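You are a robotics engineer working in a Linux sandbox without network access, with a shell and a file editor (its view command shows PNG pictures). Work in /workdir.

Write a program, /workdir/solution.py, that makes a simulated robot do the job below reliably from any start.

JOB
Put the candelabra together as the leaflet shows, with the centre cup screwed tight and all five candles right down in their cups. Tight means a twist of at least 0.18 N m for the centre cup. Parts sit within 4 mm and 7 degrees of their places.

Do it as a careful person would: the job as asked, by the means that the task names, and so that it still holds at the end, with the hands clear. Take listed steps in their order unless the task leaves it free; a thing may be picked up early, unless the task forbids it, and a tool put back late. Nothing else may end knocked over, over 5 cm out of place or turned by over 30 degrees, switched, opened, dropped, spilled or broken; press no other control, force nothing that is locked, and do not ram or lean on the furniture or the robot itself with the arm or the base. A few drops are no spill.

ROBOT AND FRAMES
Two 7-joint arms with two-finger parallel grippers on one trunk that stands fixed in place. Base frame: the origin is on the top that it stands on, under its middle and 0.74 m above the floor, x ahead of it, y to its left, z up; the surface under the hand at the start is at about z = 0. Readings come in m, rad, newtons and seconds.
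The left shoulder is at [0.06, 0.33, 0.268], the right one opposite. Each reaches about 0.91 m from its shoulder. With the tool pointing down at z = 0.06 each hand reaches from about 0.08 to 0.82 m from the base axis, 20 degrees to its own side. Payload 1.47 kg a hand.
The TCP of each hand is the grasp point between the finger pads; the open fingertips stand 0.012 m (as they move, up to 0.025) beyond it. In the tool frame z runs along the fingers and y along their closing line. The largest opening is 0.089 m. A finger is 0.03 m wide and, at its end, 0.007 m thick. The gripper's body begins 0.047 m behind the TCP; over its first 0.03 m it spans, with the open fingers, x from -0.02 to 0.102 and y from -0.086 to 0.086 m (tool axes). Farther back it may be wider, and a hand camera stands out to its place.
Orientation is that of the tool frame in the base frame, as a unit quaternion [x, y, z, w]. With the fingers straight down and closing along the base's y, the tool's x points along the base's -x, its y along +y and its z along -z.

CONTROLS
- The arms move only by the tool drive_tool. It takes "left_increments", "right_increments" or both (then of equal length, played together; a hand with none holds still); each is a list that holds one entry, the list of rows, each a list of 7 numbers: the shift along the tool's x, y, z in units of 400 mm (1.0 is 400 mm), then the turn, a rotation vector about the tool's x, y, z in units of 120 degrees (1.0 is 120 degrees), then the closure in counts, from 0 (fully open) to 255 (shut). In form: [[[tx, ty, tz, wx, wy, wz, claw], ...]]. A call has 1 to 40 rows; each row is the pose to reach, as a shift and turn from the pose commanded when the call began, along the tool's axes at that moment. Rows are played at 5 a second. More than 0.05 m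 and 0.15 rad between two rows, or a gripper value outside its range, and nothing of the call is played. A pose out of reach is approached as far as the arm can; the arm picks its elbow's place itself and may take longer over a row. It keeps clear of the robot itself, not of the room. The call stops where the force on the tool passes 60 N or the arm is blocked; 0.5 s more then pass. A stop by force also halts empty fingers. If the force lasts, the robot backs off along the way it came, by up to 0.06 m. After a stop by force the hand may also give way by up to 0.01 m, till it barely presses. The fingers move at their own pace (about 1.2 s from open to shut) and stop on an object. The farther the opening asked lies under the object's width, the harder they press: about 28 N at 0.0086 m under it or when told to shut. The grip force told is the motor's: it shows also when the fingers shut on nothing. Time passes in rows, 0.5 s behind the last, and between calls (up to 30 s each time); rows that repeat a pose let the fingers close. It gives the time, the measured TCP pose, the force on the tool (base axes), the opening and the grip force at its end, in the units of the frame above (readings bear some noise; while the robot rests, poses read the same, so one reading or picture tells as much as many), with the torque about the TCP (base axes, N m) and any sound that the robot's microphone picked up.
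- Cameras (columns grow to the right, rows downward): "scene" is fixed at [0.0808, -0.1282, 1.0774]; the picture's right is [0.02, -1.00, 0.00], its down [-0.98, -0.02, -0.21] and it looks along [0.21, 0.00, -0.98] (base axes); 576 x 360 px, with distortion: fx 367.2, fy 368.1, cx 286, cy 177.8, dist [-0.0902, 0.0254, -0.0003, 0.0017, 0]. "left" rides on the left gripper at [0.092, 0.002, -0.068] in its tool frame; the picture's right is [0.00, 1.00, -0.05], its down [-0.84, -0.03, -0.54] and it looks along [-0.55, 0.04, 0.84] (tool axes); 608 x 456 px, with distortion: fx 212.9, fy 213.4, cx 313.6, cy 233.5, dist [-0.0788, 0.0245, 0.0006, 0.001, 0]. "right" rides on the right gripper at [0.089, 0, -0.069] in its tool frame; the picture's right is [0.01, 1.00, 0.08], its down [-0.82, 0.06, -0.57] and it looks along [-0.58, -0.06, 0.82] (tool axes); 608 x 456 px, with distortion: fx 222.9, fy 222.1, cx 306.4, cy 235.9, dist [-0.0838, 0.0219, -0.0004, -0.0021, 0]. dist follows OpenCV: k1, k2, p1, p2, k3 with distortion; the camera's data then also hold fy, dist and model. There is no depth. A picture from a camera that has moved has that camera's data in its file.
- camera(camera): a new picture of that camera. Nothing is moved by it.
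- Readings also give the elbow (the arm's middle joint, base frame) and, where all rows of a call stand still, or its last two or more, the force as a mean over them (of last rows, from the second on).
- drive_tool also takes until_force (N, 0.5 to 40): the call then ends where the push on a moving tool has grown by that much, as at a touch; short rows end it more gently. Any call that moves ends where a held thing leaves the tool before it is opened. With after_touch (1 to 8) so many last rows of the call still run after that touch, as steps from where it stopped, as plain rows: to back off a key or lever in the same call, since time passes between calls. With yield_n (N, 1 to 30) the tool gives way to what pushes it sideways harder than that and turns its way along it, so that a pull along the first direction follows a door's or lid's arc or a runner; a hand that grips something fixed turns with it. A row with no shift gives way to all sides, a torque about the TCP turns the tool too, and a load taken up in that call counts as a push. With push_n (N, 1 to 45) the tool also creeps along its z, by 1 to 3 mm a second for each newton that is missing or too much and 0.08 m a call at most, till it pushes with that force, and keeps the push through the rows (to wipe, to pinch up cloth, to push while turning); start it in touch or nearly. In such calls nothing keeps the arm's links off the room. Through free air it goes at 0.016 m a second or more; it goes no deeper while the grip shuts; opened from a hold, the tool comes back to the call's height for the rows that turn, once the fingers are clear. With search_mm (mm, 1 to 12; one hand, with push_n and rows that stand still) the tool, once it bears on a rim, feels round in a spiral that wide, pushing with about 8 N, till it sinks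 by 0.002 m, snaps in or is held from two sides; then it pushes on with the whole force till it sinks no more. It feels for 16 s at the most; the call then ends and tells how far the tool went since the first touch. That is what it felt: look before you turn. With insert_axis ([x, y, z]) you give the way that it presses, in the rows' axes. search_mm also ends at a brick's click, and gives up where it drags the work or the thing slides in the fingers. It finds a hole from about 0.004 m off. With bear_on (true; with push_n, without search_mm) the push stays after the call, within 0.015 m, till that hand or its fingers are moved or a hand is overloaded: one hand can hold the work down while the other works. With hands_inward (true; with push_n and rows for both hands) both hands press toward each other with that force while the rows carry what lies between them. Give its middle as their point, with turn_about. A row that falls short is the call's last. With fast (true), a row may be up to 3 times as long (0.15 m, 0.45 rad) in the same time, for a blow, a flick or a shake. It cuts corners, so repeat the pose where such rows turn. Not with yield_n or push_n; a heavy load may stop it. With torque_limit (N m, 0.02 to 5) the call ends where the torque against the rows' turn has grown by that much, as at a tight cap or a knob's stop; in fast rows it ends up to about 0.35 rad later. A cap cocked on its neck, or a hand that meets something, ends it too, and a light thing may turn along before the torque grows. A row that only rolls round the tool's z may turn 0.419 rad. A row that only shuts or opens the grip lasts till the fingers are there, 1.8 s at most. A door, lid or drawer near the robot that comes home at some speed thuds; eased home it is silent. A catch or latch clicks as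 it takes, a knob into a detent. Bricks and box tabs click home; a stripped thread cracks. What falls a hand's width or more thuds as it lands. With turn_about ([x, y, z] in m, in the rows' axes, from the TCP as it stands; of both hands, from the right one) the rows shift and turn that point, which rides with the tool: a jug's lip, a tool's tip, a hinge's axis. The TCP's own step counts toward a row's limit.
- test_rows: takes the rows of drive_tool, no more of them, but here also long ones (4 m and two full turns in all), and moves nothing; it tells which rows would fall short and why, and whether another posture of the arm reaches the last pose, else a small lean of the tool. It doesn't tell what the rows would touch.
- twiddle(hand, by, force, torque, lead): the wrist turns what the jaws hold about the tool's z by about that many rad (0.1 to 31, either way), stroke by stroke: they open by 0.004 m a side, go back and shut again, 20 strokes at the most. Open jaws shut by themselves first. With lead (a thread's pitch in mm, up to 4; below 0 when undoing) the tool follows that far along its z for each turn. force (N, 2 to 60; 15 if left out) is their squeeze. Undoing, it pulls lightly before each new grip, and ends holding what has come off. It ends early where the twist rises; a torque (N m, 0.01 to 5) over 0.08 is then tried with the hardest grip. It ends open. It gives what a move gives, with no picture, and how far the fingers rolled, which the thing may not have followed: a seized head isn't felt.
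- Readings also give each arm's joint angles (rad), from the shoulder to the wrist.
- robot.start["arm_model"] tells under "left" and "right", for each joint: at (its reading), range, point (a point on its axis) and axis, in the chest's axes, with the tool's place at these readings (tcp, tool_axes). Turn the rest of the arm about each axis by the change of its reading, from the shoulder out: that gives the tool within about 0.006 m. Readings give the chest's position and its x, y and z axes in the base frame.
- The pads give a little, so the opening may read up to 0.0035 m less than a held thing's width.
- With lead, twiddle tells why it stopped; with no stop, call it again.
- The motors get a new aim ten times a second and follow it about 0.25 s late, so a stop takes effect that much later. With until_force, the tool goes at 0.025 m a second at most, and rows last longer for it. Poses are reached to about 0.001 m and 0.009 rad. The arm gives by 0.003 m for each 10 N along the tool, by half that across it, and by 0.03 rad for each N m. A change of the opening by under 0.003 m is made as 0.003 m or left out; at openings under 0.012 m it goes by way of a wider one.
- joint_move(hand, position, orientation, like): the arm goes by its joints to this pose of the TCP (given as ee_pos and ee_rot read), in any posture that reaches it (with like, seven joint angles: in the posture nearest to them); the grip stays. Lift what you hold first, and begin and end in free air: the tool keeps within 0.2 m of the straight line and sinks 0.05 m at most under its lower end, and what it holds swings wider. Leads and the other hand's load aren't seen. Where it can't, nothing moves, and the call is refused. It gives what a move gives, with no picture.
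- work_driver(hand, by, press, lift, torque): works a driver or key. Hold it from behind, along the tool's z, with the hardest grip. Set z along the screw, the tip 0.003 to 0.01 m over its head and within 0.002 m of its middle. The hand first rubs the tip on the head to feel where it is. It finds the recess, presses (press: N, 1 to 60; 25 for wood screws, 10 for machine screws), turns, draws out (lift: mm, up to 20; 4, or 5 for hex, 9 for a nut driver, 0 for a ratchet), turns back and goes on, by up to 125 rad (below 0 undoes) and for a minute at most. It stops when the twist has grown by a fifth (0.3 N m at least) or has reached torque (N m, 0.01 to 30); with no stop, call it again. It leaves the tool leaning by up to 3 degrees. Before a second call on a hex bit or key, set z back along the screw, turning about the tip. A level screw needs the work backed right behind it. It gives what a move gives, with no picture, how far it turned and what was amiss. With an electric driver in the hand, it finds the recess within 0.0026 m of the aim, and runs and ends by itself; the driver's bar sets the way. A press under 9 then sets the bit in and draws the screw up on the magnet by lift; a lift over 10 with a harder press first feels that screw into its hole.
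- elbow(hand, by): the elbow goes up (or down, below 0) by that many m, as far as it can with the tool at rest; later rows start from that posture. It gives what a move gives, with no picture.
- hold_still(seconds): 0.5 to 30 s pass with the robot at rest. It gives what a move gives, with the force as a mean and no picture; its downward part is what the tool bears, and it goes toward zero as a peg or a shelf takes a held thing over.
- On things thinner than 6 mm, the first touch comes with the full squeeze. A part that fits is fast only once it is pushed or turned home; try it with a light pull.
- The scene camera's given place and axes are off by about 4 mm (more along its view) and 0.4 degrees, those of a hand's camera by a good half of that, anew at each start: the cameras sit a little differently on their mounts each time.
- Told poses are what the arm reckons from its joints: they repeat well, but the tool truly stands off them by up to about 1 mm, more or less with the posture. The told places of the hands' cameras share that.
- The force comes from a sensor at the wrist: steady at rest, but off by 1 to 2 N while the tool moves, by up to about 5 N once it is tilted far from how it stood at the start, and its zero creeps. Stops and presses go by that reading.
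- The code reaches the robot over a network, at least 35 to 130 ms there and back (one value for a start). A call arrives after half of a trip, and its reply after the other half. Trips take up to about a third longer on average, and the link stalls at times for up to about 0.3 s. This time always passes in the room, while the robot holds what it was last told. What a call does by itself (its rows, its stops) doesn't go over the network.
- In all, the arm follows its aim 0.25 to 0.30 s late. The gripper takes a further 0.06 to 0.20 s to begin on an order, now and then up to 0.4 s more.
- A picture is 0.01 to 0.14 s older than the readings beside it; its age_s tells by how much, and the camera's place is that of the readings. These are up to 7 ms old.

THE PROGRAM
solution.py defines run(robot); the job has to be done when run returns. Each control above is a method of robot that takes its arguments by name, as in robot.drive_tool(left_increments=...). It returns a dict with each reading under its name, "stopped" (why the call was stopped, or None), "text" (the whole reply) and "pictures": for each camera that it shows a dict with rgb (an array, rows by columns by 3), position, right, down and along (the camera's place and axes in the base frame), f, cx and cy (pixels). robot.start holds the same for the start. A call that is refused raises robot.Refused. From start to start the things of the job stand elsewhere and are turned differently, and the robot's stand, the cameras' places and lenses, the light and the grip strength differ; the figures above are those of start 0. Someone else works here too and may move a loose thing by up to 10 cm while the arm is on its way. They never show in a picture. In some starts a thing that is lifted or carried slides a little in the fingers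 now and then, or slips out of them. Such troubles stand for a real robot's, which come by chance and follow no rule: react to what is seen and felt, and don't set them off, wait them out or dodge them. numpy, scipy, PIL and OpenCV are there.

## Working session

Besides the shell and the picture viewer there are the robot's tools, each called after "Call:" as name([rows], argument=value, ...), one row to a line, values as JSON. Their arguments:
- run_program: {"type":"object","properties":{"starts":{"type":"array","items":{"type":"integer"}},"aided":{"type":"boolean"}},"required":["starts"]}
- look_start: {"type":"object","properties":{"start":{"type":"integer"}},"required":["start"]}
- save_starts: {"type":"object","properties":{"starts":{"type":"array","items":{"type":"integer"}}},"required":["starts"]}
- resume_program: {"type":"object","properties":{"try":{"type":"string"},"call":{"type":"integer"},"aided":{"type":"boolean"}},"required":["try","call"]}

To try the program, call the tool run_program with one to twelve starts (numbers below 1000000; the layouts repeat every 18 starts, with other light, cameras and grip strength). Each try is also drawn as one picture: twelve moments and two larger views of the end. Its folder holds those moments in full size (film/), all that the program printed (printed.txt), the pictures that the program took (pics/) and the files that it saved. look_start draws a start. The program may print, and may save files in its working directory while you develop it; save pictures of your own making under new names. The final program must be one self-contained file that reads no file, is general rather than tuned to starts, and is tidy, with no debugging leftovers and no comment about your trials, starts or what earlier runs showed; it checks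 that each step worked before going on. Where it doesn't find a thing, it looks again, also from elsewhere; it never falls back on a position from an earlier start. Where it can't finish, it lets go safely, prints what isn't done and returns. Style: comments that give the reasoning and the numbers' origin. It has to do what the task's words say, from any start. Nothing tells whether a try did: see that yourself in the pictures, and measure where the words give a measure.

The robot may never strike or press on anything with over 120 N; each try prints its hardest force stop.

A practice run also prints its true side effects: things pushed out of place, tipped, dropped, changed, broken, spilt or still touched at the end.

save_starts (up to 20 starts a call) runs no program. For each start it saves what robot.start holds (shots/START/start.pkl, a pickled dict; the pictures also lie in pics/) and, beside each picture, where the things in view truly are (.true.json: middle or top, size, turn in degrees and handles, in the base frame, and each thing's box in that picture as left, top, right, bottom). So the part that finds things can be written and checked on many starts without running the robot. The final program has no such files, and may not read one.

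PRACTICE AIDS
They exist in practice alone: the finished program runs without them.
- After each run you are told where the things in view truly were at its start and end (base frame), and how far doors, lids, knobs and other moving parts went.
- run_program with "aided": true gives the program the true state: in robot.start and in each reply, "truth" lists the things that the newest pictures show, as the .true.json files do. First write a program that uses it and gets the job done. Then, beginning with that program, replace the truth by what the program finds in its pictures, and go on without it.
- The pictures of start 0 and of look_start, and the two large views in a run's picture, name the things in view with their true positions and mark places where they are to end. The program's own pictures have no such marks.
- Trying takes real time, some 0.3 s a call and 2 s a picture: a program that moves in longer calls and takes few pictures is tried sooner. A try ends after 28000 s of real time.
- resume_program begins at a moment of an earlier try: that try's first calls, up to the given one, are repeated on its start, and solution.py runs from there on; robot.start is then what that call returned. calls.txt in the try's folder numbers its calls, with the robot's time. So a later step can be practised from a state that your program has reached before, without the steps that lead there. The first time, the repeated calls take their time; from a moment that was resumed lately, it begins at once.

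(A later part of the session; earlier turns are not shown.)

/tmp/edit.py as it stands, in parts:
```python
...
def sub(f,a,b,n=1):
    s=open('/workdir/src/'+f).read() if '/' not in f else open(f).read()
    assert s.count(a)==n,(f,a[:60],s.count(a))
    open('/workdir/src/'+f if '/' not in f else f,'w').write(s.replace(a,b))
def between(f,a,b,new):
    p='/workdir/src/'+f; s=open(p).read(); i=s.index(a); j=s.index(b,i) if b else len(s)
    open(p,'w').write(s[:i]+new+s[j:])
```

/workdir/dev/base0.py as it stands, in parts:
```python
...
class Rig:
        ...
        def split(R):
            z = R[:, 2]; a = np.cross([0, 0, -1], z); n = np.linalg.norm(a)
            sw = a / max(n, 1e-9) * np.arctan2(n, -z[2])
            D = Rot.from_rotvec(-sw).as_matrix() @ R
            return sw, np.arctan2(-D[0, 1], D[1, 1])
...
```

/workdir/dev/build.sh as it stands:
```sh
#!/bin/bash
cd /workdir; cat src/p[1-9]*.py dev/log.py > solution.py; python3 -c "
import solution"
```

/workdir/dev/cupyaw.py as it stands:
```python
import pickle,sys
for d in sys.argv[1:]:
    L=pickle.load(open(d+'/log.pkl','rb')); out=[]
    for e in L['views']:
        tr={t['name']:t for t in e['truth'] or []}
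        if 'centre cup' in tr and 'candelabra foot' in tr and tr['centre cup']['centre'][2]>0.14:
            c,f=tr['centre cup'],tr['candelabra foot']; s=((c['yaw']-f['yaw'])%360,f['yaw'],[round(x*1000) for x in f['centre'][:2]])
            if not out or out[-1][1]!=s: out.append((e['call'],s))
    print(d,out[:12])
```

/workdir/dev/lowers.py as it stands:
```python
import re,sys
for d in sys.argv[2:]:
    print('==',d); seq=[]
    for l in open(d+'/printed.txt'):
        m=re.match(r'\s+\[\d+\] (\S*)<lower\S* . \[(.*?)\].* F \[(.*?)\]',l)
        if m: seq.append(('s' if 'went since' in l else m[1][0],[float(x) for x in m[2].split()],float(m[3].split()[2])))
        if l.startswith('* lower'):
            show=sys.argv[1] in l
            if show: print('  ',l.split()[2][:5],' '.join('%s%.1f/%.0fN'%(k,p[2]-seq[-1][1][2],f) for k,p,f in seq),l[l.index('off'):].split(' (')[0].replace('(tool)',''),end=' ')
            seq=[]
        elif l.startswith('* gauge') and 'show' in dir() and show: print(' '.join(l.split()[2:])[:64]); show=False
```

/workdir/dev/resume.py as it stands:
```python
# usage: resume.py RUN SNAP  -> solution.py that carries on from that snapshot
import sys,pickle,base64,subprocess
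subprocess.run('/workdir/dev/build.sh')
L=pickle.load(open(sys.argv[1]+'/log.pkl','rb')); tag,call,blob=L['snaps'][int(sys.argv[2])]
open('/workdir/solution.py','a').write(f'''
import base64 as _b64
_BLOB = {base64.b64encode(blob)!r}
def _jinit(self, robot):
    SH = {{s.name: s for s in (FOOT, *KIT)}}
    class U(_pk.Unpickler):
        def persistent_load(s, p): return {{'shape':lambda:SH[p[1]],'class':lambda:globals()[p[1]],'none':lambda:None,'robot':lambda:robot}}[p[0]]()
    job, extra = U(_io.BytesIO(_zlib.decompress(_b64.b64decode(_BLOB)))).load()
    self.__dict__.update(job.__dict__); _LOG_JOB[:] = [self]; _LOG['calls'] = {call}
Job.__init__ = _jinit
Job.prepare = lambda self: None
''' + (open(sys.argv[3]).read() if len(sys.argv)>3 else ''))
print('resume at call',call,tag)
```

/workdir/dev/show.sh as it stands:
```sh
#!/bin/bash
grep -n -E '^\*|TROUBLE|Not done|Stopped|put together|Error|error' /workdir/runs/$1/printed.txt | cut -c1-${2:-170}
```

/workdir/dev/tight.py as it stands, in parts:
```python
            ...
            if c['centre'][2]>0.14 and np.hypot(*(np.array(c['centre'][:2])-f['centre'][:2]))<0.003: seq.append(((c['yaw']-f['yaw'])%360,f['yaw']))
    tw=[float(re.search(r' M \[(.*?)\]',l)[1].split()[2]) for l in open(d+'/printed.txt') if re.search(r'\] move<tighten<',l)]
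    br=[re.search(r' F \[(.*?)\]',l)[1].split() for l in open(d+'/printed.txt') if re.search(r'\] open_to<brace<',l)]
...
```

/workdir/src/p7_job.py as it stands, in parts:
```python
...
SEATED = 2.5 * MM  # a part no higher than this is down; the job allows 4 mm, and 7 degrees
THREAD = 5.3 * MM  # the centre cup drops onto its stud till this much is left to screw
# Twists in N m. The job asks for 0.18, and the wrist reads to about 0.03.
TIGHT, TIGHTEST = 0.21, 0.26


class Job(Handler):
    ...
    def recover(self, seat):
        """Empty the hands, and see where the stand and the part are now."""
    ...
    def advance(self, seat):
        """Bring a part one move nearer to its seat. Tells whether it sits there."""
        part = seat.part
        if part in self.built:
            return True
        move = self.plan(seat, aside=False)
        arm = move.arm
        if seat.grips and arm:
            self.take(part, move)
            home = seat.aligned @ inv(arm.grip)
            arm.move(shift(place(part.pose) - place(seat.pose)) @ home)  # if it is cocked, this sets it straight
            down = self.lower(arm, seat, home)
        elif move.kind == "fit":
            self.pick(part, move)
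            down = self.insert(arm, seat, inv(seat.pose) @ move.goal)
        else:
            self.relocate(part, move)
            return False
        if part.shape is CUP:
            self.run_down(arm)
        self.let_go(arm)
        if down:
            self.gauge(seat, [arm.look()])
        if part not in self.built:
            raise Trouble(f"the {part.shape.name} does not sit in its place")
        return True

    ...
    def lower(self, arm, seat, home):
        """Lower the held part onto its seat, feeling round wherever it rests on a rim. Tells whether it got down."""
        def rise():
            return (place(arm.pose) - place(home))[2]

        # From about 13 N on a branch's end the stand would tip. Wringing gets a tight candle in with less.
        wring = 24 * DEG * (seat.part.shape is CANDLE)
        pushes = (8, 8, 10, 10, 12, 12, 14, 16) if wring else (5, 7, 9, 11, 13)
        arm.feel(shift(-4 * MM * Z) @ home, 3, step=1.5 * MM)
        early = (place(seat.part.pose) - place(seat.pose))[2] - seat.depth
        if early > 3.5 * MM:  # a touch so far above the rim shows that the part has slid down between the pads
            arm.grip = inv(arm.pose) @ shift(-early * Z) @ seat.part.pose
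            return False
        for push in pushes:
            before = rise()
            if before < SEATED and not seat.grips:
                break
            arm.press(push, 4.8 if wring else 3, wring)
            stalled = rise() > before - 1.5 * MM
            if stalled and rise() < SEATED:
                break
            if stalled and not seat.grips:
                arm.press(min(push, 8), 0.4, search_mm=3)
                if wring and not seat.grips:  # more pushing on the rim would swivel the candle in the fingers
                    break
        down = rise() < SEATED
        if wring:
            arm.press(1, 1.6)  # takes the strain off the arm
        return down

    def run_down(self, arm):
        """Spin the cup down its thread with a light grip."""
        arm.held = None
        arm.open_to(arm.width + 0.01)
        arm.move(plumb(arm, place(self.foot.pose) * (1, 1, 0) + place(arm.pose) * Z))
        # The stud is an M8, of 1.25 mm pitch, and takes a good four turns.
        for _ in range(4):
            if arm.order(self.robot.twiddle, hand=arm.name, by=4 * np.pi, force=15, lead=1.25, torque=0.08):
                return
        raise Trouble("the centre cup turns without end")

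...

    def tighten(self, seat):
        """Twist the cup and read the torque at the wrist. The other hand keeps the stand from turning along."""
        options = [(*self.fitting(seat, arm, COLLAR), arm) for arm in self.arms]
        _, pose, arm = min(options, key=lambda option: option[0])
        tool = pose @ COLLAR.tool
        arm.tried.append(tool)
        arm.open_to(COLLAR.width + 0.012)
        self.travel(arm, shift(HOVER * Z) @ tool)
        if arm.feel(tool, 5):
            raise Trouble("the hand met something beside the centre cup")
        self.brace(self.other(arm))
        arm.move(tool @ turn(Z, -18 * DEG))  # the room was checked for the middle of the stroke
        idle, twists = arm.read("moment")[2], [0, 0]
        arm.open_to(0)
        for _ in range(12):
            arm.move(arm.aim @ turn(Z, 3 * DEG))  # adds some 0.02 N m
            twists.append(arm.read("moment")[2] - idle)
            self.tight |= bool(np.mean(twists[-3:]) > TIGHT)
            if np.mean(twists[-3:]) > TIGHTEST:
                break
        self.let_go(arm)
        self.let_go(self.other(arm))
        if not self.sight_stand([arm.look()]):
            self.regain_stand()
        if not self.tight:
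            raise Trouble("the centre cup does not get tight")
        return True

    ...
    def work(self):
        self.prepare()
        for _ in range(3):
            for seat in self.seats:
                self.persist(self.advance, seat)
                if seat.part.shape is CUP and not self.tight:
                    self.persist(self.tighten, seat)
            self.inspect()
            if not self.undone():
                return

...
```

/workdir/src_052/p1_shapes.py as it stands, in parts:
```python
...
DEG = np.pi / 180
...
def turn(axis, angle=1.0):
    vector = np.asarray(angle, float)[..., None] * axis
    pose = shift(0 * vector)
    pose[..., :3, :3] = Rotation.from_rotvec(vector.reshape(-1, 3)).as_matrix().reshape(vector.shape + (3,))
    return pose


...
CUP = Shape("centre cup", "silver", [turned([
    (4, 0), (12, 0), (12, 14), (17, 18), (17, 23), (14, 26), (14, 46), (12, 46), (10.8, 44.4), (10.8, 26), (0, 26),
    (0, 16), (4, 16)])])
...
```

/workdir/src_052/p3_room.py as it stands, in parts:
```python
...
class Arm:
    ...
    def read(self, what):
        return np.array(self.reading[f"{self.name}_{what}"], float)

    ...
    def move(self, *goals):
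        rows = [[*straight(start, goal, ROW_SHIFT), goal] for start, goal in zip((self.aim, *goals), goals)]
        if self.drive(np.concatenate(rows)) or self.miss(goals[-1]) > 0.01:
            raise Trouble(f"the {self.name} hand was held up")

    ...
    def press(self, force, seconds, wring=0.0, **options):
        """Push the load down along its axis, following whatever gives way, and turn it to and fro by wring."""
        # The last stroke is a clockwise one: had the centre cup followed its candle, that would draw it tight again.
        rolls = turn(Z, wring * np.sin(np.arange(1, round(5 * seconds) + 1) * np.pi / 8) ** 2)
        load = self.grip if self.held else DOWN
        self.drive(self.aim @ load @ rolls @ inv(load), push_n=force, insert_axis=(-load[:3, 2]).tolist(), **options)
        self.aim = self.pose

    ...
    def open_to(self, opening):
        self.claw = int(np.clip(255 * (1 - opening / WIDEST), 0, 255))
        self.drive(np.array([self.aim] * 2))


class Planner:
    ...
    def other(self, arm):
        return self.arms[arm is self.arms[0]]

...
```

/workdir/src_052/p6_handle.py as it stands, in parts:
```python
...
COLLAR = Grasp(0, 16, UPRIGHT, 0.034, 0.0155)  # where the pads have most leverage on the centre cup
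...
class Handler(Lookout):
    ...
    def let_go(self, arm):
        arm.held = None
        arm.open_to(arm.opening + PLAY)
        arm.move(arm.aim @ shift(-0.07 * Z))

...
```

```bash
cd /workdir && cat > dev/centre3.py <<'EOF'
import re,sys
for d in sys.argv[1:]:
    seq=[]
    for l in open(d+'/printed.txt'):
        m=re.match(r'\s+\[\d+\] (\S*)<lower\S* . \[(.*?)\].* lean (\S+) F \[(.*?)\] M \[(.*?)\]',l)
        if m: seq.append(('s' if 'went since' in l else m[1][0],float(m[2].split()[2]),float(m[4].split()[2]),float(m[5].split()[2]),m[3]))
        if l.startswith('* lower'):
            if 'candle' in l and seq[0][1]>258:
                off=float(re.search(r'off\(tool\) \[(.*?)\]',l)[1].split()[2]); home=seq[-1][1]+off
                print(d[5:],'lean',seq[0][4],' '.join('%s%.0f/%.0fN/%.2f'%(k,z-home,f,m-seq[0][3]) for k,z,f,m,_ in seq[:-1]))
            seq=[]
EOF
python3 dev/centre3.py runs/02[78]_* runs/033_* runs/044_* runs/05[13]_* | cut -c1-200
```

```text
027_start12 lean 0.2 f17/-1N/0.00 p10/8N/0.16 p5/7N/0.16 p-1/10N/0.15 p-1/10N/0.17
027_start14 lean 0.7 f16/2N/0.00 p6/6N/0.09 p-1/8N/0.10 p-1/10N/0.11
027_start18 lean 0.4 f17/1N/0.00 p-0/8N/0.05 p-0/8N/0.03
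027_start21 lean 11.1 f18/-0N/0.00 p3/-0N/0.04 p-3/8N/0.11 p-3/10N/0.10
027_start21 lean 11.5 f17/-0N/0.00 p2/6N/0.03 p0/8N/0.07 p0/10N/0.07
027_start3 lean 15.7 f17/2N/0.00 p-2/9N/0.04 p-2/8N/0.00
027_start3 lean 0.3 f16/0N/0.00 p-0/6N/0.04 p-0/8N/0.04
027_start32 lean 0.8 f17/-0N/0.00 p-0/9N/0.05 p-0/9N/0.05
027_start34 lean 0.7 f17/0N/0.00 p0/8N/0.04 p0/8N/0.03
027_start35 lean 0.7 f17/-0N/0.00 p10/6N/0.14 p4/6N/0.17 p-0/9N/0.20 p-1/10N/0.18
027_start36 lean 0.5 f16/0N/0.00 p-1/8N/0.06 p-1/8N/0.05
027_start39 lean 4.3 f27/0N/0.00 p8/4N/0.03 p7/9N/0.08 p6/10N/0.09 p5/8N/0.07 p3/12N/0.11 p2/12N/0.08
027_start39 lean 10.6 f16/0N/0.00 p0/5N/0.04 p-0/8N/0.10
027_start6 lean 0.5 f17/1N/0.00 p8/5N/0.11 p1/6N/0.08 p0/10N/0.08
027_start7 lean 0.1 f16/0N/0.00 p-0/7N/0.06 p-0/9N/0.05
028_start100 lean 0.3 f16/1N/0.00 p7/6N/0.11 p-2/7N/0.12 p-4/8N/0.10
028_start101 lean 0.4 f18/0N/0.00 p0/6N/0.05 p0/8N/0.08
028_start103 lean 12.0 f17/-1N/0.00 p0/7N/0.07 p0/7N/0.04
028_start104 lean 0.8 f18/0N/0.00 p0/9N/0.06 p0/8N/0.04
028_start105 lean 11.4 f18/-0N/0.00 p1/8N/0.09 p1/8N/0.04
028_start109 lean 0.3 f18/0N/0.00 p0/7N/0.07 p0/7N/0.07
028_start110 lean 0.5 f17/0N/0.00 p9/6N/0.13 p4/7N/0.14 p-0/8N/0.12 p-0/9N/0.10
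028_start111 lean 11.3 f16/0N/0.00 p-0/7N/0.02 p-0/8N/0.02
028_start112 lean 15.6 f18/0N/0.00 p2/7N/0.10 p-3/9N/0.03 p-3/11N/0.02
028_start112 lean 10.8 f17/1N/0.00 p-0/8N/0.06 p-0/7N/0.07
028_start112 lean 12.7 f17/-0N/0.00 p-0/7N/0.04 p-0/7N/0.04
028_start113 lean 11.4 f18/1N/0.00 p0/8N/0.08 p0/9N/0.05
028_start116 lean 0.4 f16/1N/0.00 p0/6N/0.01 p0/7N/0.04
028_start117 lean 12.2 f19/0N/0.00 p2/4N/0.06 p0/8N/0.10 p-0/9N/0.11
033_start18 lean 11.3 f18/1N/0.00 p-0/7N/0.04 p-0/8N/0.02
033_start18 lean 0.3 f17/0N/0.00 p-0/8N/0.06 p-0/7N/0.00
033_start200 lean 11.2 f18/-0N/0.00 p3/5N/0.06 p-0/9N/0.17 p-0/8N/0.06
033_start204 lean 0.6 f17/-0N/0.00 p0/8N/0.04 p0/8N/0.02
033_start205 lean 0.4 f15/-1N/0.00 p-0/8N/0.04 p-0/9N/0.04
033_start206 lean 0.5 f16/-1N/0.00 p6/6N/0.08 p-1/7N/0.09 p-1/8N/0.13
033_start207 lean 12.7 f18/-0N/0.00 p-0/7N/0.06 p-0/6N/0.06
033_start212 lean 1.1 f17/0N/0.00 p0/8N/0.09 p0/8N/0.05
033_start214 lean 0.9 f15/-1N/0.00 p-0/9N/0.03 p-0/9N/0.05
033_start215 lean 0.5 f18/0N/0.00 p-0/8N/0.08 p-0/7N/0.04
033_start217 lean 0.5 f18/-0N/0.00 p1/8N/0.07 p1/8N/0.06
044_start400 lean 11.8 f17/0N/0.00 p-0/8N/0.08 p0/8N/0.05
044_start401 lean 11.6 f18/0N/0.00 p0/7N/0.14 p0/6N/0.14
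044_start402 lean 0.1 f16/1N/0.00 p-1/8N/0.04 p-1/7N/0.04
044_start403 lean 1.2 f17/1N/0.00 p1/5N/0.04 p1/8N/0.06
044_start404 lean 0.1 f18/-1N/0.00 p11/7N/0.20 p6/7N/0.20 p1/9N/0.12 p1/10N/0.14
044_start405 lean 11.9 f18/1N/0.00 p-1/6N/0.07 p-0/6N/0.04
044_start406 lean 0.6 f18/0N/0.00 p0/9N/0.05 p0/7N/0.05
044_start407 lean 0.8 f17/0N/0.00 p0/8N/0.04 p0/7N/0.03
044_start408 lean 0.4 f18/-0N/0.00 p0/8N/0.05 p0/8N/0.03
044_start409 lean 10.7 f17/1N/0.00 p0/7N/0.04 p0/9N/0.06
044_start410 lean 0.7 f16/-1N/0.00 p-1/8N/0.05 p-1/6N/0.06
044_start411 lean 11.9 f17/0N/0.00 p0/8N/0.05 p0/7N/0.04
051_start1011 lean 0.8 f17/-0N/0.00 p1/6N/0.03 p1/8N/0.02
051_start1015 lean 0.6 f16/0N/0.00 p6/6N/0.08 p-0/8N/0.10 p-0/10N/0.07
051_start1018 lean 0.4 f17/-1N/0.00 p0/7N/0.06 p0/8N/0.04
051_start1019 lean 0.4 f16/-1N/0.00 p-0/8N/0.04 p-0/8N/0.05
051_start1021 lean 11.2 f18/-0N/0.00 p8/6N/0.10 p-0/6N/0.11 p-0/10N/0.15
051_start1022 lean 0.4 f12/-0N/0.00 p0/8N/0.03 p0/7N/0.03
051_start1023 lean 16.2 f19/2N/0.00 p7/6N/0.06 p3/7N/0.14 p-1/10N/0.15 p-2/10N/0.08
053_start1024 lean 0.2 f15/-1N/0.00 p-0/6N/0.03 p-0/8N/0.04
053_start1025 lean 0.2 f17/0N/0.00 p-0/8N/0.06 p-1/8N/0.03
053_start1026 lean 0.6 f17/-0N/0.00 p0/7N/0.05 p0/8N/0.04
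053_start1027 lean 1.0 f17/1N/0.00 p0/7N/0.06 p0/9N/0.07
053_start1028 lean 0.8 f17/0N/0.00 p8/6N/0.09 p0/6N/0.14 p0/9N/0.13
053_start1029 lean 12.4 f18/0N/0.00 p18/8N/0.01 s9/7N/-0.06 p4/7N/0.16 p-2/7N/0.16 p-5/10N/0.11 p-8/11N/0.18 p-11/11N/0.18 p-16/13N/0.14
053_start1030 lean 11.6 f17/-0N/0.00 p-0/7N/0.08 p-0/9N/0.08
053_start1030 lean 11.9 f16/-0N/0.00 p-0/8N/0.09 p-0/8N/0.09
053_start1031 lean 11.7 f19/0N/0.00 p19/7N/0.00 s-1/0N/-0.01 p-1/9N/0.01
053_start1032 lean 1.1 f15/-2N/0.00 p-0/5N/0.03 p-1/8N/0.07
053_start1033 lean 0.5 f16/0N/0.00 p-0/8N/0.09 p-1/8N/0.07
053_start1034 lean 0.6 f16/-1N/0.00 p0/7N/0.04 p0/7N/0.04
053_start1038 lean 0.6 f17/0N/0.00 p10/6N/0.19 p5/6N/0.16 p-0/10N/0.18 p-0/10N/0.13
```

```bash
cd /workdir && python3 - <<'EOF'
exec(open('dev/edit.py').read())
f='p7_job.py'
sub(f,'''# Twists in N m. The job asks for 0.18, and the wrist reads to about 0.03.
TIGHT, TIGHTEST = 0.21, 0.26
''','''# Twists in N m. The job asks for 0.18, and the wrist reads to about 0.03. If the pads hold, the cup gets a good
# reserve, since its candle may work it back by a few degrees.
TIGHT, TIGHTEST = 0.21, 0.3
''')
sub(f,'''            arm.press(push, 4.8 if wring else 3, wring)
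''','''            if seat.grips and seat.base.shape is CUP:  # here nothing tips, and more wringing would undo the cup
                arm.press(2 * push, 3)
            else:
                arm.press(push, 4.8 if wring else 3, wring)
''')
sub(f,'''    def tighten(self, seat):
        """Twist the cup and read the torque at the wrist. The other hand keeps the stand from turning along."""
''','''    def twist(self, arm, tool):
        """One stroke on the cup's collar. Tells the most that the wrist has read, as a mean of three readings."""
        arm.open_to(COLLAR.width + 0.012)
        arm.move(tool @ turn(Z, -18 * DEG))  # the room was checked for the middle of the stroke
        idle, twists, most = arm.read("moment")[2], [], 0
        arm.open_to(0)
        while len(twists) < 12 and most <= TIGHTEST:
            arm.move(arm.aim @ turn(Z, 3 * DEG))  # adds some 0.04 N m
            twists.append(arm.read("moment")[2] - idle)
            most = max(most, sum(twists[-3:]) / 3)
        return most

    def tighten(self, seat):
        """Twist the cup tight, while the other hand keeps the stand from turning along."""
''')
between(f,'''        arm.move(tool @ turn(Z, -18 * DEG))  # the room was checked for the middle of the stroke
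        idle, twists = arm''','''        self.let_go(arm)
        self.let_go(self.other(arm))''','''        self.tight = self.twist(arm, tool) > TIGHTEST or self.twist(arm, tool) > TIGHT
''')
EOF
sed -n '/def lower/,/def run_down/p;/def twist/,/def inspect/p' src/p7_job.py; awk 'length>120' src/*.py
sed -i "s/move<tighten</move<(twist<)?tighten/; s/(twist<)?tighten'/(twist<)?tighten'/" dev/tight.py; grep -n "tighten" dev/tight.py | cut -c1-200
python3 dev/resume.py runs/053_start1029 38 
```

```text
    def lower(self, arm, seat, home):
        """Lower the held part onto its seat, feeling round wherever it rests on a rim. Tells whether it got down."""
        def rise():
            return (place(arm.pose) - place(home))[2]

        # From about 13 N on a branch's end the stand would tip. Wringing gets a tight candle in with less.
        wring = 24 * DEG * (seat.part.shape is CANDLE)
        pushes = (8, 8, 10, 10, 12, 12, 14, 16) if wring else (5, 7, 9, 11, 13)
        arm.feel(shift(-4 * MM * Z) @ home, 3, step=1.5 * MM)
        early = (place(seat.part.pose) - place(seat.pose))[2] - seat.depth
        if early > 3.5 * MM:  # a touch so far above the rim shows that the part has slid down between the pads
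            arm.grip = inv(arm.pose) @ shift(-early * Z) @ seat.part.pose
            return False
        for push in pushes:
            before = rise()
            if before < SEATED and not seat.grips:
                break
            if seat.grips and seat.base.shape is CUP:  # here nothing tips, and more wringing would undo the cup
                arm.press(2 * push, 3)
            else:
                arm.press(push, 4.8 if wring else 3, wring)
            stalled = rise() > before - 1.5 * MM
            if stalled and rise() < SEATED:
                break
            if stalled and not seat.grips:
                arm.press(min(push, 8), 0.4, search_mm=3)
                if wring and not seat.grips:  # more pushing on the rim would swivel the candle in the fingers
                    break
        down = rise() < SEATED
        if wring:
            arm.press(1, 1.6)  # takes the strain off the arm
        return down

    def run_down(self, arm):
    def twist(self, arm, tool):
        """One stroke on the cup's collar. Tells the most that the wrist has read, as a mean of three readings."""
        arm.open_to(COLLAR.width + 0.012)
        arm.move(tool @ turn(Z, -18 * DEG))  # the room was checked for the middle of the stroke
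        idle, twists, most = arm.read("moment")[2], [], 0
        arm.open_to(0)
        while len(twists) < 12 and most <= TIGHTEST:
            arm.move(arm.aim @ turn(Z, 3 * DEG))  # adds some 0.04 N m
            twists.append(arm.read("moment")[2] - idle)
            most = max(most, sum(twists[-3:]) / 3)
        return most

    def tighten(self, seat):
        """Twist the cup tight, while the other hand keeps the stand from turning along."""
        options = [(*self.fitting(seat, arm, COLLAR), arm) for arm in self.arms]
        _, pose, arm = min(options, key=lambda option: option[0])
        tool = pose @ COLLAR.tool
        arm.tried.append(tool)
        arm.open_to(COLLAR.width + 0.012)
        self.travel(arm, shift(HOVER * Z) @ tool)
        if arm.feel(tool, 5):
            raise Trouble("the hand met something beside the centre cup")
        self.brace(self.other(arm))
        self.tight = self.twist(arm, tool) > TIGHTEST or self.twist(arm, tool) > TIGHT
        self.let_go(arm)
        self.let_go(self.other(arm))
        if not self.sight_stand([arm.look()]):
            self.regain_stand()
        if not self.tight:
            raise Trouble("the centre cup does not get tight")
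        return True

    def inspect(self):
9:    tw=[float(re.search(r' M \[(.*?)\]',l)[1].split()[2]) for l in open(d+'/printed.txt') if re.search(r'\] move<(twist<)?tighten',l)]
resume at call 683 recover
```

```bash
cd /workdir && cat > dev/x_recover.py <<'EOF'
def _prepare(self):
    self.recover(next(s for s in self.seats if s.part not in self.built))
Job.prepare = _prepare
EOF
python3 dev/resume.py runs/053_start1029 38 dev/x_recover.py
```

```text
resume at call 683 recover
```

Call:
resume_program(try="053_start1029", call=683, aided=true)

```text
start 1029: the program ran to its end; ended at 2226 s after 209 calls; force stops 0; side effects: none; picture: runs/055_start1029/film.png
truly, at the start (base frame, m): long branch middle [0.458, -0.06, 0.02], turned -103.0 degrees; spacer bead middle [0.384, -0.415, 0.01], turned -106.0 degrees; short branch middle [0.513, -0.501, 0.02], turned -3.0 degrees; drip pan middle [0.176, -0.284, 0.004], turned 102.0 degrees; drip pan middle [0.227, -0.104, 0.004], turned -137.0 degrees; drip pan middle [0.368, 0.081, 0.004], turned -125.0 degrees; red candle middle [0.23, -0.471, 0.053], turned 113.0 degrees; red candle middle [0.212, -0.528, 0.053], turned 134.0 degrees; red candle middle [0.193, -0.585, 0.053], turned 4.0 degrees; red candle middle [0.278, -0.518, 0.053], turned 59.0 degrees; red candle middle [0.26, -0.575, 0.053], turned 133.0 degrees; centre cup middle [0.268, -0.398, 0.022], turned -101.0 degrees; leaflet middle [0.608, -0.018, 0.131], turned -96.0 degrees; candelabra foot middle [0.334, -0.261, 0.08], turned -151.0 degrees; candle holder block middle [0.24, -0.537, 0.011], turned -108.0 degrees
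truly, at the end (base frame, m): long branch middle [0.324, -0.273, 0.115], turned -148.0 degrees; spacer bead middle [0.323, -0.274, 0.121], turned -162.0 degrees; short branch middle [0.324, -0.273, 0.153], turned -58.0 degrees; drip pan middle [0.227, -0.334, 0.117], turned 88.0 degrees; drip pan middle [0.37, -0.345, 0.155], turned 93.0 degrees; drip pan middle [0.421, -0.212, 0.117], turned -125.0 degrees; drip pan middle [0.279, -0.202, 0.155], turned 87.0 degrees; red candle middle [0.226, -0.334, 0.166], turned -154.0 degrees; red candle middle [0.37, -0.345, 0.204], turned 89.0 degrees; red candle middle [0.326, -0.272, 0.228], turned 70.0 degrees; red candle middle [0.421, -0.212, 0.166], turned -134.0 degrees; red candle middle [0.28, -0.201, 0.204], turned -154.0 degrees; centre cup middle [0.324, -0.273, 0.171], turned 146.0 degrees; candle holder block middle [0.24, -0.537, 0.011], turned -108.0 degrees
                                                                                                                                                                                                                                                                                                                                                                                                                                                                                                                                                                                                                                                                                                                                                                                                                                                                                                                                                                                                                                                                                                                                                                                                                                                                                                                                                                                                                                                                                                                           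                                                                                                                                                                                                                                                                                                                                                                                                                                                                                                                                                                                                                                                                                                                                                                                                                                                                                                                                                                                                                                              
cpu 98 calls 892 views 43
```

```bash
cd /workdir && dev/show.sh 055_start1029 | grep -v "track\|plan" | cut -c1-140; python3 dev/lowers.py candle runs/055_start1029 | cut -c1-260; n=$(grep -n "^\* lower candle" runs/055_start1029/printed.txt | tail -1 | cut -d: -f1); sed -n "$((n-14)),$((n+6))p" runs/055_start1029/printed.txt | sed -e 's/ q \[[^]]*\]//' -e 's/ e \[[^]]*\]//' -e 's/  */ /g' | cut -c1-175
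```

```text
1:* ==== recover candle after call 683 [snap 0]
16:* gauge candle rise 12.6 agree 0.63 err [-0.1  0.   0. ] tilt 5.2/4 (2.3s)
17:* ==== advance long branch after call 695 [snap 1]
18:* ==== advance bead after call 695 [snap 2]
19:* ==== advance short branch after call 695 [snap 3]
20:* ==== advance centre cup after call 695 [snap 4]
21:* ==== advance drip pan after call 695 [snap 5]
22:* ==== advance drip pan after call 695 [snap 6]
23:* ==== advance drip pan after call 695 [snap 7]
24:* ==== advance drip pan after call 695 [snap 8]
25:* ==== advance candle after call 695 [snap 9]
26:* ==== advance candle after call 695 [snap 10]
43:* lower candle True calls 8 off(tool) [ 1.4 -2.1 17. ] (0.1s)
48:* gauge candle rise -0.7 agree 0.69 err [-0.  -0.6  0.6] tilt 0.9/0 (0.6s)
49:* ==== advance candle after call 712 [snap 11]
66:* sight_held candle agree 0.94 moved [-0.4 -0.3  3.5] [-0.3 -0.5 -0. ] err [-0.7  1.8 -0.3] tilt 0.8/0 (0.1s)
71:* ==== advance candle after call 731 [snap 12]
86:* sight_held candle agree 0.84 moved [-2.2 -0.6  0.1] [ 0.4 -0.4 -0. ] err [0.9 0.1 0.4] tilt 0.6/1 (0.2s)
97:* lower candle True calls 8 off(tool) [-0.6 -0.7 14.7] (0.1s)
102:* gauge candle rise -1.4 agree 0.69 err [0.  0.1 0.6] tilt 0.5/0 (0.6s)
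103:* ==== advance candle after call 756 [snap 13]
120:* sight_held candle agree 0.79 moved [-3.8 -0.4  2.7] [-0.3  0.6 -0. ] err [-2.9 -1.3 -0.9] tilt 0.9/0 (0.1s)
128:* lower candle True calls 5 off(tool) [ 0.6 -0.7  2.1] (0.1s)
133:* gauge candle rise -3.9 agree 0.57 err [-2.2 -1.4  0.6] tilt 0.4/3 (0.6s)
134:* ==== advance candle after call 780 [snap 14]
152:* sight_held candle agree 0.79 moved [-1.8 -0.5  0.7] [-0.2 -1.7  0. ] err [-0.5  0.   0.2] tilt 1.7/0 (0.1s)
165:* lower candle True calls 10 off(tool) [ 6.6 -0.1 28.2] (0.1s)
170:* gauge candle rise 0.3 agree 0.74 err [-3.4  0.1 -5.4] tilt 1.1/5 (0.6s)
180:* gauge candle rise -1.8 agree 0.61 err [0.1 0.5 0.6] tilt 0.6/0 (2.4s)
182:* gauge candle rise -1.3 agree 0.66 err [ 0.6 -0.9  0.6] tilt 0.4/0 (2.5s)
184:* gauge candle rise -0.7 agree 0.65 err [-0.6 -0.9  0.6] tilt 0.2/0 (2.3s)
186:* gauge candle rise -0.9 agree 0.72 err [0.9 1.  0.6] tilt 2.2/2 (2.3s)
188:* gauge candle rise 4.8 agree 0.72 err [-0.5 -0.4 -0.7] tilt 5.3/5 (2.2s)
197:* gauge candle rise 5.6 agree 0.69 err [-0.4 -0.5  0. ] tilt 5.1/5 (2.2s)
198:* ==== advance long branch after call 825 [snap 15]
199:* ==== advance bead after call 825 [snap 16]
200:* ==== advance short branch after call 825 [snap 17]
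201:* ==== advance centre cup after call 825 [snap 18]
202:* ==== advance drip pan after call 825 [snap 19]
203:* ==== advance drip pan after call 825 [snap 20]
204:* ==== advance drip pan after call 825 [snap 21]
205:* ==== advance drip pan after call 825 [snap 22]
206:* ==== advance candle after call 825 [snap 23]
207:* ==== advance candle after call 825 [snap 24]
208:* ==== advance candle after call 825 [snap 25]
209:* ==== advance candle after call 825 [snap 26]
210:* ==== advance candle after call 825 [snap 27]
228:* lower candle True calls 9 off(tool) [ 0.7 -1.  18.5] (0.1s)
233:* gauge candle rise -1.4 agree 0.65 err [-2.2  0.1 -4.4] tilt 1.3/4 (0.7s)
243:* gauge candle rise -1.3 agree 0.62 err [0.2 0.4 0.6] tilt 0.5/0 (2.6s)
245:* gauge candle rise -0.8 agree 0.66 err [ 0.6 -1.5  0.6] tilt 0.4/0 (2.4s)
247:* gauge candle rise -0.3 agree 0.64 err [-0.7 -0.   0.6] tilt 0.6/0 (2.4s)
249:* gauge candle rise -0.8 agree 0.71 err [0.7 0.5 0.6] tilt 2.4/2 (2.4s)
251:* gauge candle rise 4.4 agree 0.71 err [-0.6 -0.6 -0. ] tilt 3.6/4 (2.3s)
260:* gauge candle rise 5.2 agree 0.72 err [-0.6 -0.5  0.7] tilt 3.6/4 (2.4s)
261:* ==== advance long branch after call 858 [snap 28]
262:* ==== advance bead after call 858 [snap 29]
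263:* ==== advance short branch after call 858 [snap 30]
264:* ==== advance centre cup after call 858 [snap 31]
265:* ==== advance drip pan after call 858 [snap 32]
266:* ==== advance drip pan after call 858 [snap 33]
267:* ==== advance drip pan after call 858 [snap 34]
268:* ==== advance drip pan after call 858 [snap 35]
269:* ==== advance candle after call 858 [snap 36]
270:* ==== advance candle after call 858 [snap 37]
271:* ==== advance candle after call 858 [snap 38]
272:* ==== advance candle after call 858 [snap 39]
273:* ==== advance candle after call 858 [snap 40]
290:* lower candle True calls 8 off(tool) [ 1.3 -0.4 -2.3] (0.1s)
295:* gauge candle rise -1.4 agree 0.68 err [-1.5 -0.6 -3.4] tilt 1.0/3 (0.6s)
305:* gauge candle rise -1.6 agree 0.63 err [-0.2 -0.   0.6] tilt 0.6/0 (2.4s)
307:* gauge candle rise -1.0 agree 0.70 err [ 0.5 -0.8  0.6] tilt 0.3/0 (2.3s)
309:* gauge candle rise -1.0 agree 0.65 err [-0.9 -0.5  0.6] tilt 0.6/0 (2.2s)
311:* gauge candle rise -0.8 agree 0.70 err [0.4 0.3 0.6] tilt 2.2/2 (2.3s)
313:* gauge candle rise 3.2 agree 0.71 err [-0.3 -0.9 -0.2] tilt 3.0/3 (2.4s)
322:* gauge candle rise 4.0 agree 0.73 err [-0.1 -1.1  0.6] tilt 2.9/3 (2.4s)
325:Not done: a candle is not in its place
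== runs/055_start1029
   candl f29.6/0N p24.5/8N p19.7/8N p14.7/10N p11.9/11N p5.5/12N p-0.1/11N p0.0/2N off [ 1.4 -2.1 17. ] candle rise -0.7 agree 0.69 err [-0. -0.6 0.6] tilt 0.9/0 (0.6s)
   candl f30.6/1N p24.5/7N p19.6/7N p13.1/7N p11.3/8N p6.5/10N p0.1/10N p0.0/2N off [-0.6 -0.7 14.7] candle rise -1.4 agree 0.69 err [0. 0.1 0.6] tilt 0.5/0 (0.6s)
   candl f18.1/-0N p8.3/5N p1.3/5N p0.2/10N p0.0/-0N off [ 0.6 -0.7  2.1] candle rise -3.9 agree 0.57 err [-2.2 -1.4 0.6] tilt 0.4/3 (0.6s
   candl f45.5/0N p38.9/6N p38.8/16N p38.5/18N p38.4/18N p37.4/24N p36.7/24N p21.7/23N p0.0/32N p0.0/2N off [ 6.6 -0.1 28.2] candle rise 0.3 agree 0.74 err [-3.4 0.1 -5.4] tilt 1.1/5 (0.6s)
   candl f23.9/0N p23.9/15N p23.8/16N p23.8/20N p23.6/19N p22.2/23N p21.7/23N p0.1/22N p0.0/1N off [ 0.7 -1.  18.5] candle rise -1.4 agree 0.65 err [-2.2 0.1 -4.4] tilt 1.3/4 (0.7s
   candl f2.8/0N p2.5/16N p2.4/16N p2.3/19N p2.2/20N p0.6/23N p0.2/23N p0.0/1N off [ 1.3 -0.4 -2.3] candle rise -1.4 agree 0.68 err [-1.5 -0.6 -3.4] tilt 1.0/3 (0.6
 [860] travel<take<advance r [ 334. -270.9 321.7] yaw -173.5 lean 3.8 F [2.8 1.4 0. ] M [-0.2 0.34 -0.01] op 40.8 t 2141.9 
 [861] look 35 right
* track candle 0.67 err [ 0.6 -0.2 0.7] tilt 3.6/4 (0.1s)
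 [862] feel<take<advance r [ 331.4 -271.3 262.7] yaw -173.6 lean 3.8 F [2.9 1.4 0.1] M [-0.19 0.36 -0.01] op 40.8 t 2145.8 
 [863] open_to<take<advance r [ 331.4 -271.4 262.7] yaw -173.6 lean 3.7 F [2.8 1.5 0.3] M [-0.21 0.34 -0.03] op 20.8 t 2147.5 
 [864] move<advance<persist r [ 326.8 -272.4 262.8] yaw -173.6 lean 0.3 F [ 4.6 3.5 -0.2] M [-0.09 0.33 -0.03] op 20.8 t 2148.6 
 [865] feel<lower<advance r [ 326.8 -272.3 262.8] yaw -173.6 lean 0.3 F [3.3 1.2 0.2] M [-0.11 0.29 -0.02] op 20.8 t 2149.8 STOP stopped in row 3 (right hand): the force on th
 [866] press<lower<advance r [ 328. -271.9 262.5] yaw -173.6 lean 0.4 F [ 0.1 0.5 16. ] M [-0.19 0.56 -0.01] op 20.8 t 2153.5 
 [867] press<lower<advance r [ 328.4 -271.7 262.4] yaw -173.6 lean 0.5 F [ 0.4 0.5 15.7] M [-0.2 0.52 -0.02] op 20.8 t 2157.2 
 [868] press<lower<advance r [ 328.3 -271.9 262.3] yaw -173.6 lean 0.6 F [ 2.3 0.7 18.6] M [-0.16 0.49 -0.02] op 20.8 t 2160.9 
 [869] press<lower<advance r [ 328.4 -271.8 262.2] yaw -173.6 lean 0.7 F [ 1.4 0.5 20.5] M [-0.19 0.51 -0.01] op 20.8 t 2164.6 
 [870] press<lower<advance r [ 329.8 -271.4 260.6] yaw -173.6 lean 1.1 F [ 2.9 0.7 22.9] M [-0.18 0.38 -0.03] op 20.8 t 2168.3 
 [871] press<lower<advance r [ 330.1 -271.4 260.2] yaw -173.5 lean 1.1 F [ 2.9 0.7 22.8] M [-0.19 0.38 -0.03] op 20.8 t 2172.1 
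 [872] press<lower<advance r [ 327.1 -272.3 260. ] yaw -173.6 lean 0.5 F [7. 1.8 0.9] M [-0.14 0.19 -0.02] op 20.8 t 2174.4 
* lower candle True calls 8 off(tool) [ 1.3 -0.4 -2.3] (0.1s)
 [873] open_to<let_go<advance r [ 327.2 -272.3 260. ] yaw -173.6 lean 0.5 F [ 2.9 1.1 -0.2] M [-0.17 0.37 -0.02] op 41.6 t 2176.3 
 [874] move<let_go<advance r [ 325.9 -272.3 328.9] yaw -173.5 lean 0.5 F [ 3.4 1.3 -0.4] M [-0.18 0.45 -0.04] op 41.6 t 2178.0 
 [875] look 36 right
* track foot 0.63 err [ 0.1 -0.3 0.1] yaw -4.2 tilt 0.0/0 (0.2s)
* gauge candle rise -1.4 agree 0.68 err [-1.5 -0.6 -3.4] tilt 1.0/3 (0.6s)
 [876] travel<look_at<<genexpr> r [ 338.7 -269.1 360.3] yaw -180.0 lean 0.1 F [ 3.7 1.2 -0.3] M [-0.15 0.47 -0.04] op 41.6 t 2179.9 
```

```bash
cd /workdir && python3 - <<'EOF'
exec(open('dev/edit.py').read())
f='p7_job.py'
sub(f,'''            if seat.grips and seat.base.shape is CUP:  # here nothing tips, and more wringing would undo the cup
                arm.press(2 * push, 3)
            else:
                arm.press(push, 4.8 if wring else 3, wring)
''','''            arm.press(push, 4.8 if wring else 3, wring)
''')
sub(f,'''        down = rise() < SEATED
        if wring:
''','''        down = rise() < SEATED
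        if seat.base.shape is CUP:  # if the cup has followed its candle back, a clockwise stroke draws it tight again
            arm.press(push, 0.8, -wring)
        if wring:
''')
sub('p3_room.py','''        """Push the load down along its axis, following whatever gives way, and turn it to and fro by wring."""
        # The last stroke is a clockwise one: had the centre cup followed its candle, that would draw it tight again.
''','''        """Push the load down along its axis, following whatever gives way. Turn it by wring and back, in 0.8 s each."""
''')
sub(f,'''        for _ in range(3):
            for seat in self.seats:''','''        for _ in range(4):
            for seat in self.seats:''')
EOF
awk 'length>120' src/*.py; grep -n "==== advance candle" runs/053_start1038/printed.txt | tail -2; k=$(grep "==== advance candle" runs/053_start1038/printed.txt | tail -1 | grep -oP 'snap \K\d+'); python3 dev/resume.py runs/053_start1038 $k
```

```text
538:* ==== advance candle after call 433 [snap 14]
566:* ==== advance candle after call 454 [snap 15]
resume at call 454 advance
```

Call:
resume_program(try="053_start1038", call=454, aided=true)

```text
start 1038: the program ran to its end; ended at 1140 s after 34 calls; force stops 0; side effects: none; picture: runs/056_start1038/film.png
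truly, at the start (base frame, m): long branch middle [0.626, 0.25, 0.018], turned -146.0 degrees; spacer bead middle [0.521, 0.395, 0.008], turned 9.0 degrees; short branch middle [0.415, -0.139, 0.018], turned -76.0 degrees; drip pan middle [0.245, 0.12, 0.002], turned 137.0 degrees; drip pan middle [0.482, 0.513, 0.002], turned -172.0 degrees; drip pan middle [0.589, 0.46, 0.002], turned 114.0 degrees; drip pan middle [0.396, 0.289, 0.002], turned 19.0 degrees; red candle middle [0.276, 0.016, 0.051], turned -144.0 degrees; red candle middle [0.233, -0.025, 0.051], turned 92.0 degrees; red candle middle [0.189, -0.066, 0.051], turned -163.0 degrees; red candle middle [0.296, -0.048, 0.051], turned -42.0 degrees; red candle middle [0.252, -0.089, 0.051], turned 98.0 degrees; centre cup middle [0.43, 0.011, 0.02], turned -134.0 degrees; candle holder block middle [0.253, -0.047, 0.009], turned -137.0 degrees; candelabra foot middle [0.406, 0.147, 0.077], turned -70.0 degrees; wax taper tin middle [0.454, -0.362, 0.063], turned -82.0 degrees
truly, at the end (base frame, m): long branch middle [0.405, 0.147, 0.113], turned -162.0 degrees; spacer bead middle [0.404, 0.147, 0.118], turned 118.0 degrees; short branch middle [0.405, 0.147, 0.15], turned -72.0 degrees; drip pan middle [0.514, 0.184, 0.115], turned -91.0 degrees; drip pan middle [0.378, 0.227, 0.153], turned 71.0 degrees; drip pan middle [0.431, 0.066, 0.153], turned -48.0 degrees; drip pan middle [0.296, 0.111, 0.115], turned -7.0 degrees; red candle middle [0.295, 0.11, 0.164], turned 146.0 degrees; red candle middle [0.431, 0.066, 0.202], turned 65.0 degrees; red candle middle [0.405, 0.147, 0.222], turned 102.0 degrees; red candle middle [0.513, 0.184, 0.164], turned 91.0 degrees; red candle middle [0.378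, 0.228, 0.202], turned -107.0 degrees; centre cup middle [0.405, 0.147, 0.168], turned 98.0 degrees; silver polish tin middle [0.363, -0.502, 0.048], turned -156.0 degrees; wax taper tin middle [0.454, -0.362, 0.063], turned -82.0 degrees
                                                                                                                                                                                                                                                                                                                                                                                                                                                                                                                                                                                                                                                                                                                                                                                                                                                                                                                                                                                                                                                                                                                                                                                                                                                                                                                                                                                                                                                                                                                                                                                                                                                                                                                                                                                                                                                                                                                                                                                                                                                                                                                                                                                                                                                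                                                                                                                                                                                                                                                                                                                          
cpu 21 calls 488 views 7
```

```bash
cd /workdir && python3 dev/centre3.py runs/056_start1038; python3 dev/cupyaw.py runs/056_start1038; dev/show.sh 056_start1038 | grep -E "gauge|together|Not" | cut -c1-120; python3 dev/resume.py runs/053_start1029 43
```

```text
056_start1038 lean 0.2 f16/0N/0.00 p10/7N/0.19 p5/6N/0.16 p-1/11N/0.13 p-1/10N/0.11 p-1/9N/0.15
runs/056_start1038 [(465, (170.0, -72.0, [405, 147]))]
43:* gauge candle rise 0.4 agree 0.75 err [-1.2  0.1 -0.2] tilt 0.4/0 (0.7s)
53:* gauge candle rise -1.2 agree 0.61 err [-1.2 -1.2 -0.2] tilt 1.3/1 (2.8s)
55:* gauge candle rise -1.7 agree 0.65 err [-1.2  0.8 -0.2] tilt 1.2/0 (2.8s)
57:* gauge candle rise -0.6 agree 0.66 err [-0.5  0.4 -0.2] tilt 0.3/1 (2.7s)
59:* gauge candle rise -0.1 agree 0.68 err [-2.2 -0.7 -0.2] tilt 0.8/1 (2.8s)
61:* gauge candle rise 0.0 agree 0.65 err [-1.3  0.1 -0.2] tilt 0.5/0 (2.6s)
64:The candelabra is put together.
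resume at call 765 advance
```

```bash
cd /workdir && cp -r src src_057 && dev/build.sh && wc -l solution.py
```

```text
2111 solution.py
```

Call:
run_program(starts=[1035,1036,1037,1039,1040,1041,1042,1043,1044,1045,1046,1047], aided=true)

```text
start 1035: the program ran to its end; ended at 1284 s after 523 calls; force stops 0; side effects: none; picture: runs/057_start1035/film.png
truly, at the start (base frame, m): long branch middle [0.466, -0.055, 0.015], turned 2.0 degrees; spacer bead middle [0.265, 0.199, 0.005], turned -25.0 degrees; short branch middle [0.562, 0.256, 0.015], turned 56.0 degrees; drip pan middle [0.175, 0.156, -0.001], turned -162.0 degrees; drip pan middle [0.28, 0.368, -0.001], turned -171.0 degrees; drip pan middle [0.425, 0.382, -0.001], turned -42.0 degrees; drip pan middle [0.377, 0.227, -0.001], turned -124.0 degrees; red candle middle [0.176, -0.046, 0.048], turned -104.0 degrees; red candle middle [0.152, -0.101, 0.048], turned -107.0 degrees; red candle middle [0.128, -0.156, 0.048], turned -37.0 degrees; red candle middle [0.219, -0.097, 0.048], turned -10.0 degrees; red candle middle [0.195, -0.152, 0.048], turned -37.0 degrees; centre cup middle [0.258, 0.046, 0.011], turned 146.0 degrees; wax taper tin middle [0.372, -0.335, 0.06], turned -170.0 degrees; candle holder block middle [0.179, -0.113, 0.006], turned -114.0 degrees; candelabra foot middle [0.353, 0.121, 0.075], turned -119.0 degrees
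truly, at the end (base frame, m): long branch middle [0.35, 0.119, 0.11], turned 53.0 degrees; spacer bead middle [0.35, 0.12, 0.116], turned -61.0 degrees; short branch middle [0.35, 0.119, 0.148], turned -37.0 degrees; drip pan middle [0.281, 0.028, 0.112], turned 116.0 degrees; drip pan middle [0.418, 0.068, 0.15], turned 65.0 degrees; drip pan middle [0.282, 0.17, 0.15], turned -78.0 degrees; drip pan middle [0.419, 0.211, 0.112], turned -71.0 degrees; red candle middle [0.42, 0.21, 0.161], turned -118.0 degrees; red candle middle [0.419, 0.068, 0.199], turned -88.0 degrees; red candle middle [0.35, 0.118, 0.219], turned -90.0 degrees; red candle middle [0.281, 0.028, 0.161], turned 146.0 degrees; red candle middle [0.284, 0.169, 0.199], turned -135.0 degrees; centre cup middle [0.35, 0.12, 0.166], turned 150.0 degrees; wax taper tin middle [0.372, -0.335, 0.06], turned -170.0 degrees; silver polish tin middle [0.237, -0.528, 0.045], turned -71.0 degrees
                                                                                                                                                                                                                                                                                                                                                                                                                                                                                                                                                                                                                                                                                                                                                                                                                                                                                                                                                                                                                                                                                                                                                                                                                                                                                                                                                                                                                                                                                  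                                                                                                                                                                                                                                                                                                                                                                                                                                                                                                                                                                                                                                                                                                                                                                                                                                                                                                                                                                                                                                                                                     
cpu 321 calls 523 views 114

start 1036: the program ran to its end; ended at 1245 s after 527 calls; force stops 0; side effects: none; picture: runs/057_start1036/film.png
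truly, at the start (base frame, m): long branch middle [0.55, 0.266, 0.017], turned -124.0 degrees; spacer bead middle [0.195, 0.0, 0.007], turned -54.0 degrees; short branch middle [0.512, -0.011, 0.017], turned 129.0 degrees; drip pan middle [0.235, 0.275, 0.002], turned 73.0 degrees; drip pan middle [0.405, 0.382, 0.002], turned -155.0 degrees; drip pan middle [0.485, 0.548, 0.002], turned 114.0 degrees; drip pan middle [0.59, 0.483, 0.002], turned 71.0 degrees; red candle middle [0.129, 0.177, 0.05], turned 85.0 degrees; red candle middle [0.082, 0.139, 0.05], turned -134.0 degrees; red candle middle [0.035, 0.102, 0.05], turned 128.0 degrees; red candle middle [0.143, 0.111, 0.05], turned -5.0 degrees; red candle middle [0.096, 0.073, 0.05], turned 87.0 degrees; centre cup middle [0.347, 0.038, 0.019], turned -131.0 degrees; candelabra foot middle [0.368, 0.195, 0.077], turned -113.0 degrees; candle holder block middle [0.1, 0.116, 0.008], turned -141.0 degrees; leaflet middle [0.732, 0.184, 0.129], turned -136.0 degrees
truly, at the end (base frame, m): long branch middle [0.368, 0.197, 0.112], turned -25.0 degrees; spacer bead middle [0.369, 0.196, 0.118], turned -13.0 degrees; short branch middle [0.368, 0.197, 0.15], turned -115.0 degrees; drip pan middle [0.473, 0.148, 0.115], turned -132.0 degrees; drip pan middle [0.264, 0.246, 0.115], turned -94.0 degrees; drip pan middle [0.333, 0.12, 0.153], turned -158.0 degrees; drip pan middle [0.405, 0.274, 0.153], turned 28.0 degrees; red candle middle [0.264, 0.245, 0.163], turned 38.0 degrees; red candle middle [0.404, 0.274, 0.201], turned -136.0 degrees; red candle middle [0.369, 0.197, 0.221], turned -123.0 degrees; red candle middle [0.473, 0.149, 0.163], turned -147.0 degrees; red candle middle [0.333, 0.12,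 0.201], turned 18.0 degrees; centre cup middle [0.368, 0.197, 0.168], turned -41.0 degrees; silver polish tin middle [0.285, -0.441, 0.047], turned 172.0 degrees; wax taper tin middle [0.364, -0.346, 0.062], turned -132.0 degrees
                                                                                                                                                                                                                                                                                                                                                                                                                                                                                                                                                                                                                                                                                                                                                                                                                                                                                                                                                                                                                                                                                                                                                                                                                                                                                                                                                                                                                                                                                                                                                                                                                                                                                                                                                                                                                                                                                                                                                                                                                                                                                                                                                                                                                                                         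                                                                                                                                                                                                                                                                                                              
cpu 309 calls 527 views 100

start 1037: the program ran to its end; ended at 1217 s after 499 calls; force stops 0; side effects: none; picture: runs/057_start1037/film.png
truly, at the start (base frame, m): long branch middle [0.538, 0.135, 0.019], turned -123.0 degrees; spacer bead middle [0.284, 0.275, 0.009], turned -78.0 degrees; short branch middle [0.41, -0.132, 0.019], turned -178.0 degrees; drip pan middle [0.353, 0.306, 0.003], turned -149.0 degrees; drip pan middle [0.508, 0.322, 0.003], turned -35.0 degrees; drip pan middle [0.435, 0.149, 0.003], turned 130.0 degrees; drip pan middle [0.467, 0.252, 0.003], turned 84.0 degrees; red candle middle [0.13, -0.061, 0.052], turned 77.0 degrees; red candle middle [0.093, -0.108, 0.052], turned 124.0 degrees; red candle middle [0.056, -0.155, 0.052], turned 155.0 degrees; red candle middle [0.159, -0.122, 0.052], turned -55.0 degrees; red candle middle [0.122, -0.169, 0.052], turned -61.0 degrees; centre cup middle [0.225, 0.026, 0.021], turned -106.0 degrees; candelabra foot middle [0.335, 0.094, 0.079], turned -102.0 degrees; leaflet middle [0.7, 0.025, 0.131], turned -134.0 degrees
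truly, at the end (base frame, m): long branch middle [0.335, 0.095, 0.114], turned 168.0 degrees; spacer bead middle [0.336, 0.095, 0.12], turned -112.0 degrees; short branch middle [0.336, 0.095, 0.152], turned 78.0 degrees; drip pan middle [0.353, 0.179, 0.154], turned 112.0 degrees; drip pan middle [0.319, 0.012, 0.154], turned 25.0 degrees; drip pan middle [0.222, 0.118, 0.116], turned -84.0 degrees; drip pan middle [0.448, 0.072, 0.116], turned 161.0 degrees; red candle middle [0.223, 0.116, 0.165], turned 43.0 degrees; red candle middle [0.353, 0.179, 0.203], turned -136.0 degrees; red candle middle [0.336, 0.095, 0.223], turned 33.0 degrees; red candle middle [0.448, 0.072, 0.165], turned 24.0 degrees; red candle middle [0.319, 0.014, 0.203], turned -27.0 degrees; centre cup middle [0.335, 0.095, 0.17], turned -2.0 degrees; wax taper tin middle [0.213, -0.418, 0.064], turned -84.0 degrees; silver polish tin middle [0.189, -0.544, 0.049], turned -173.0 degrees
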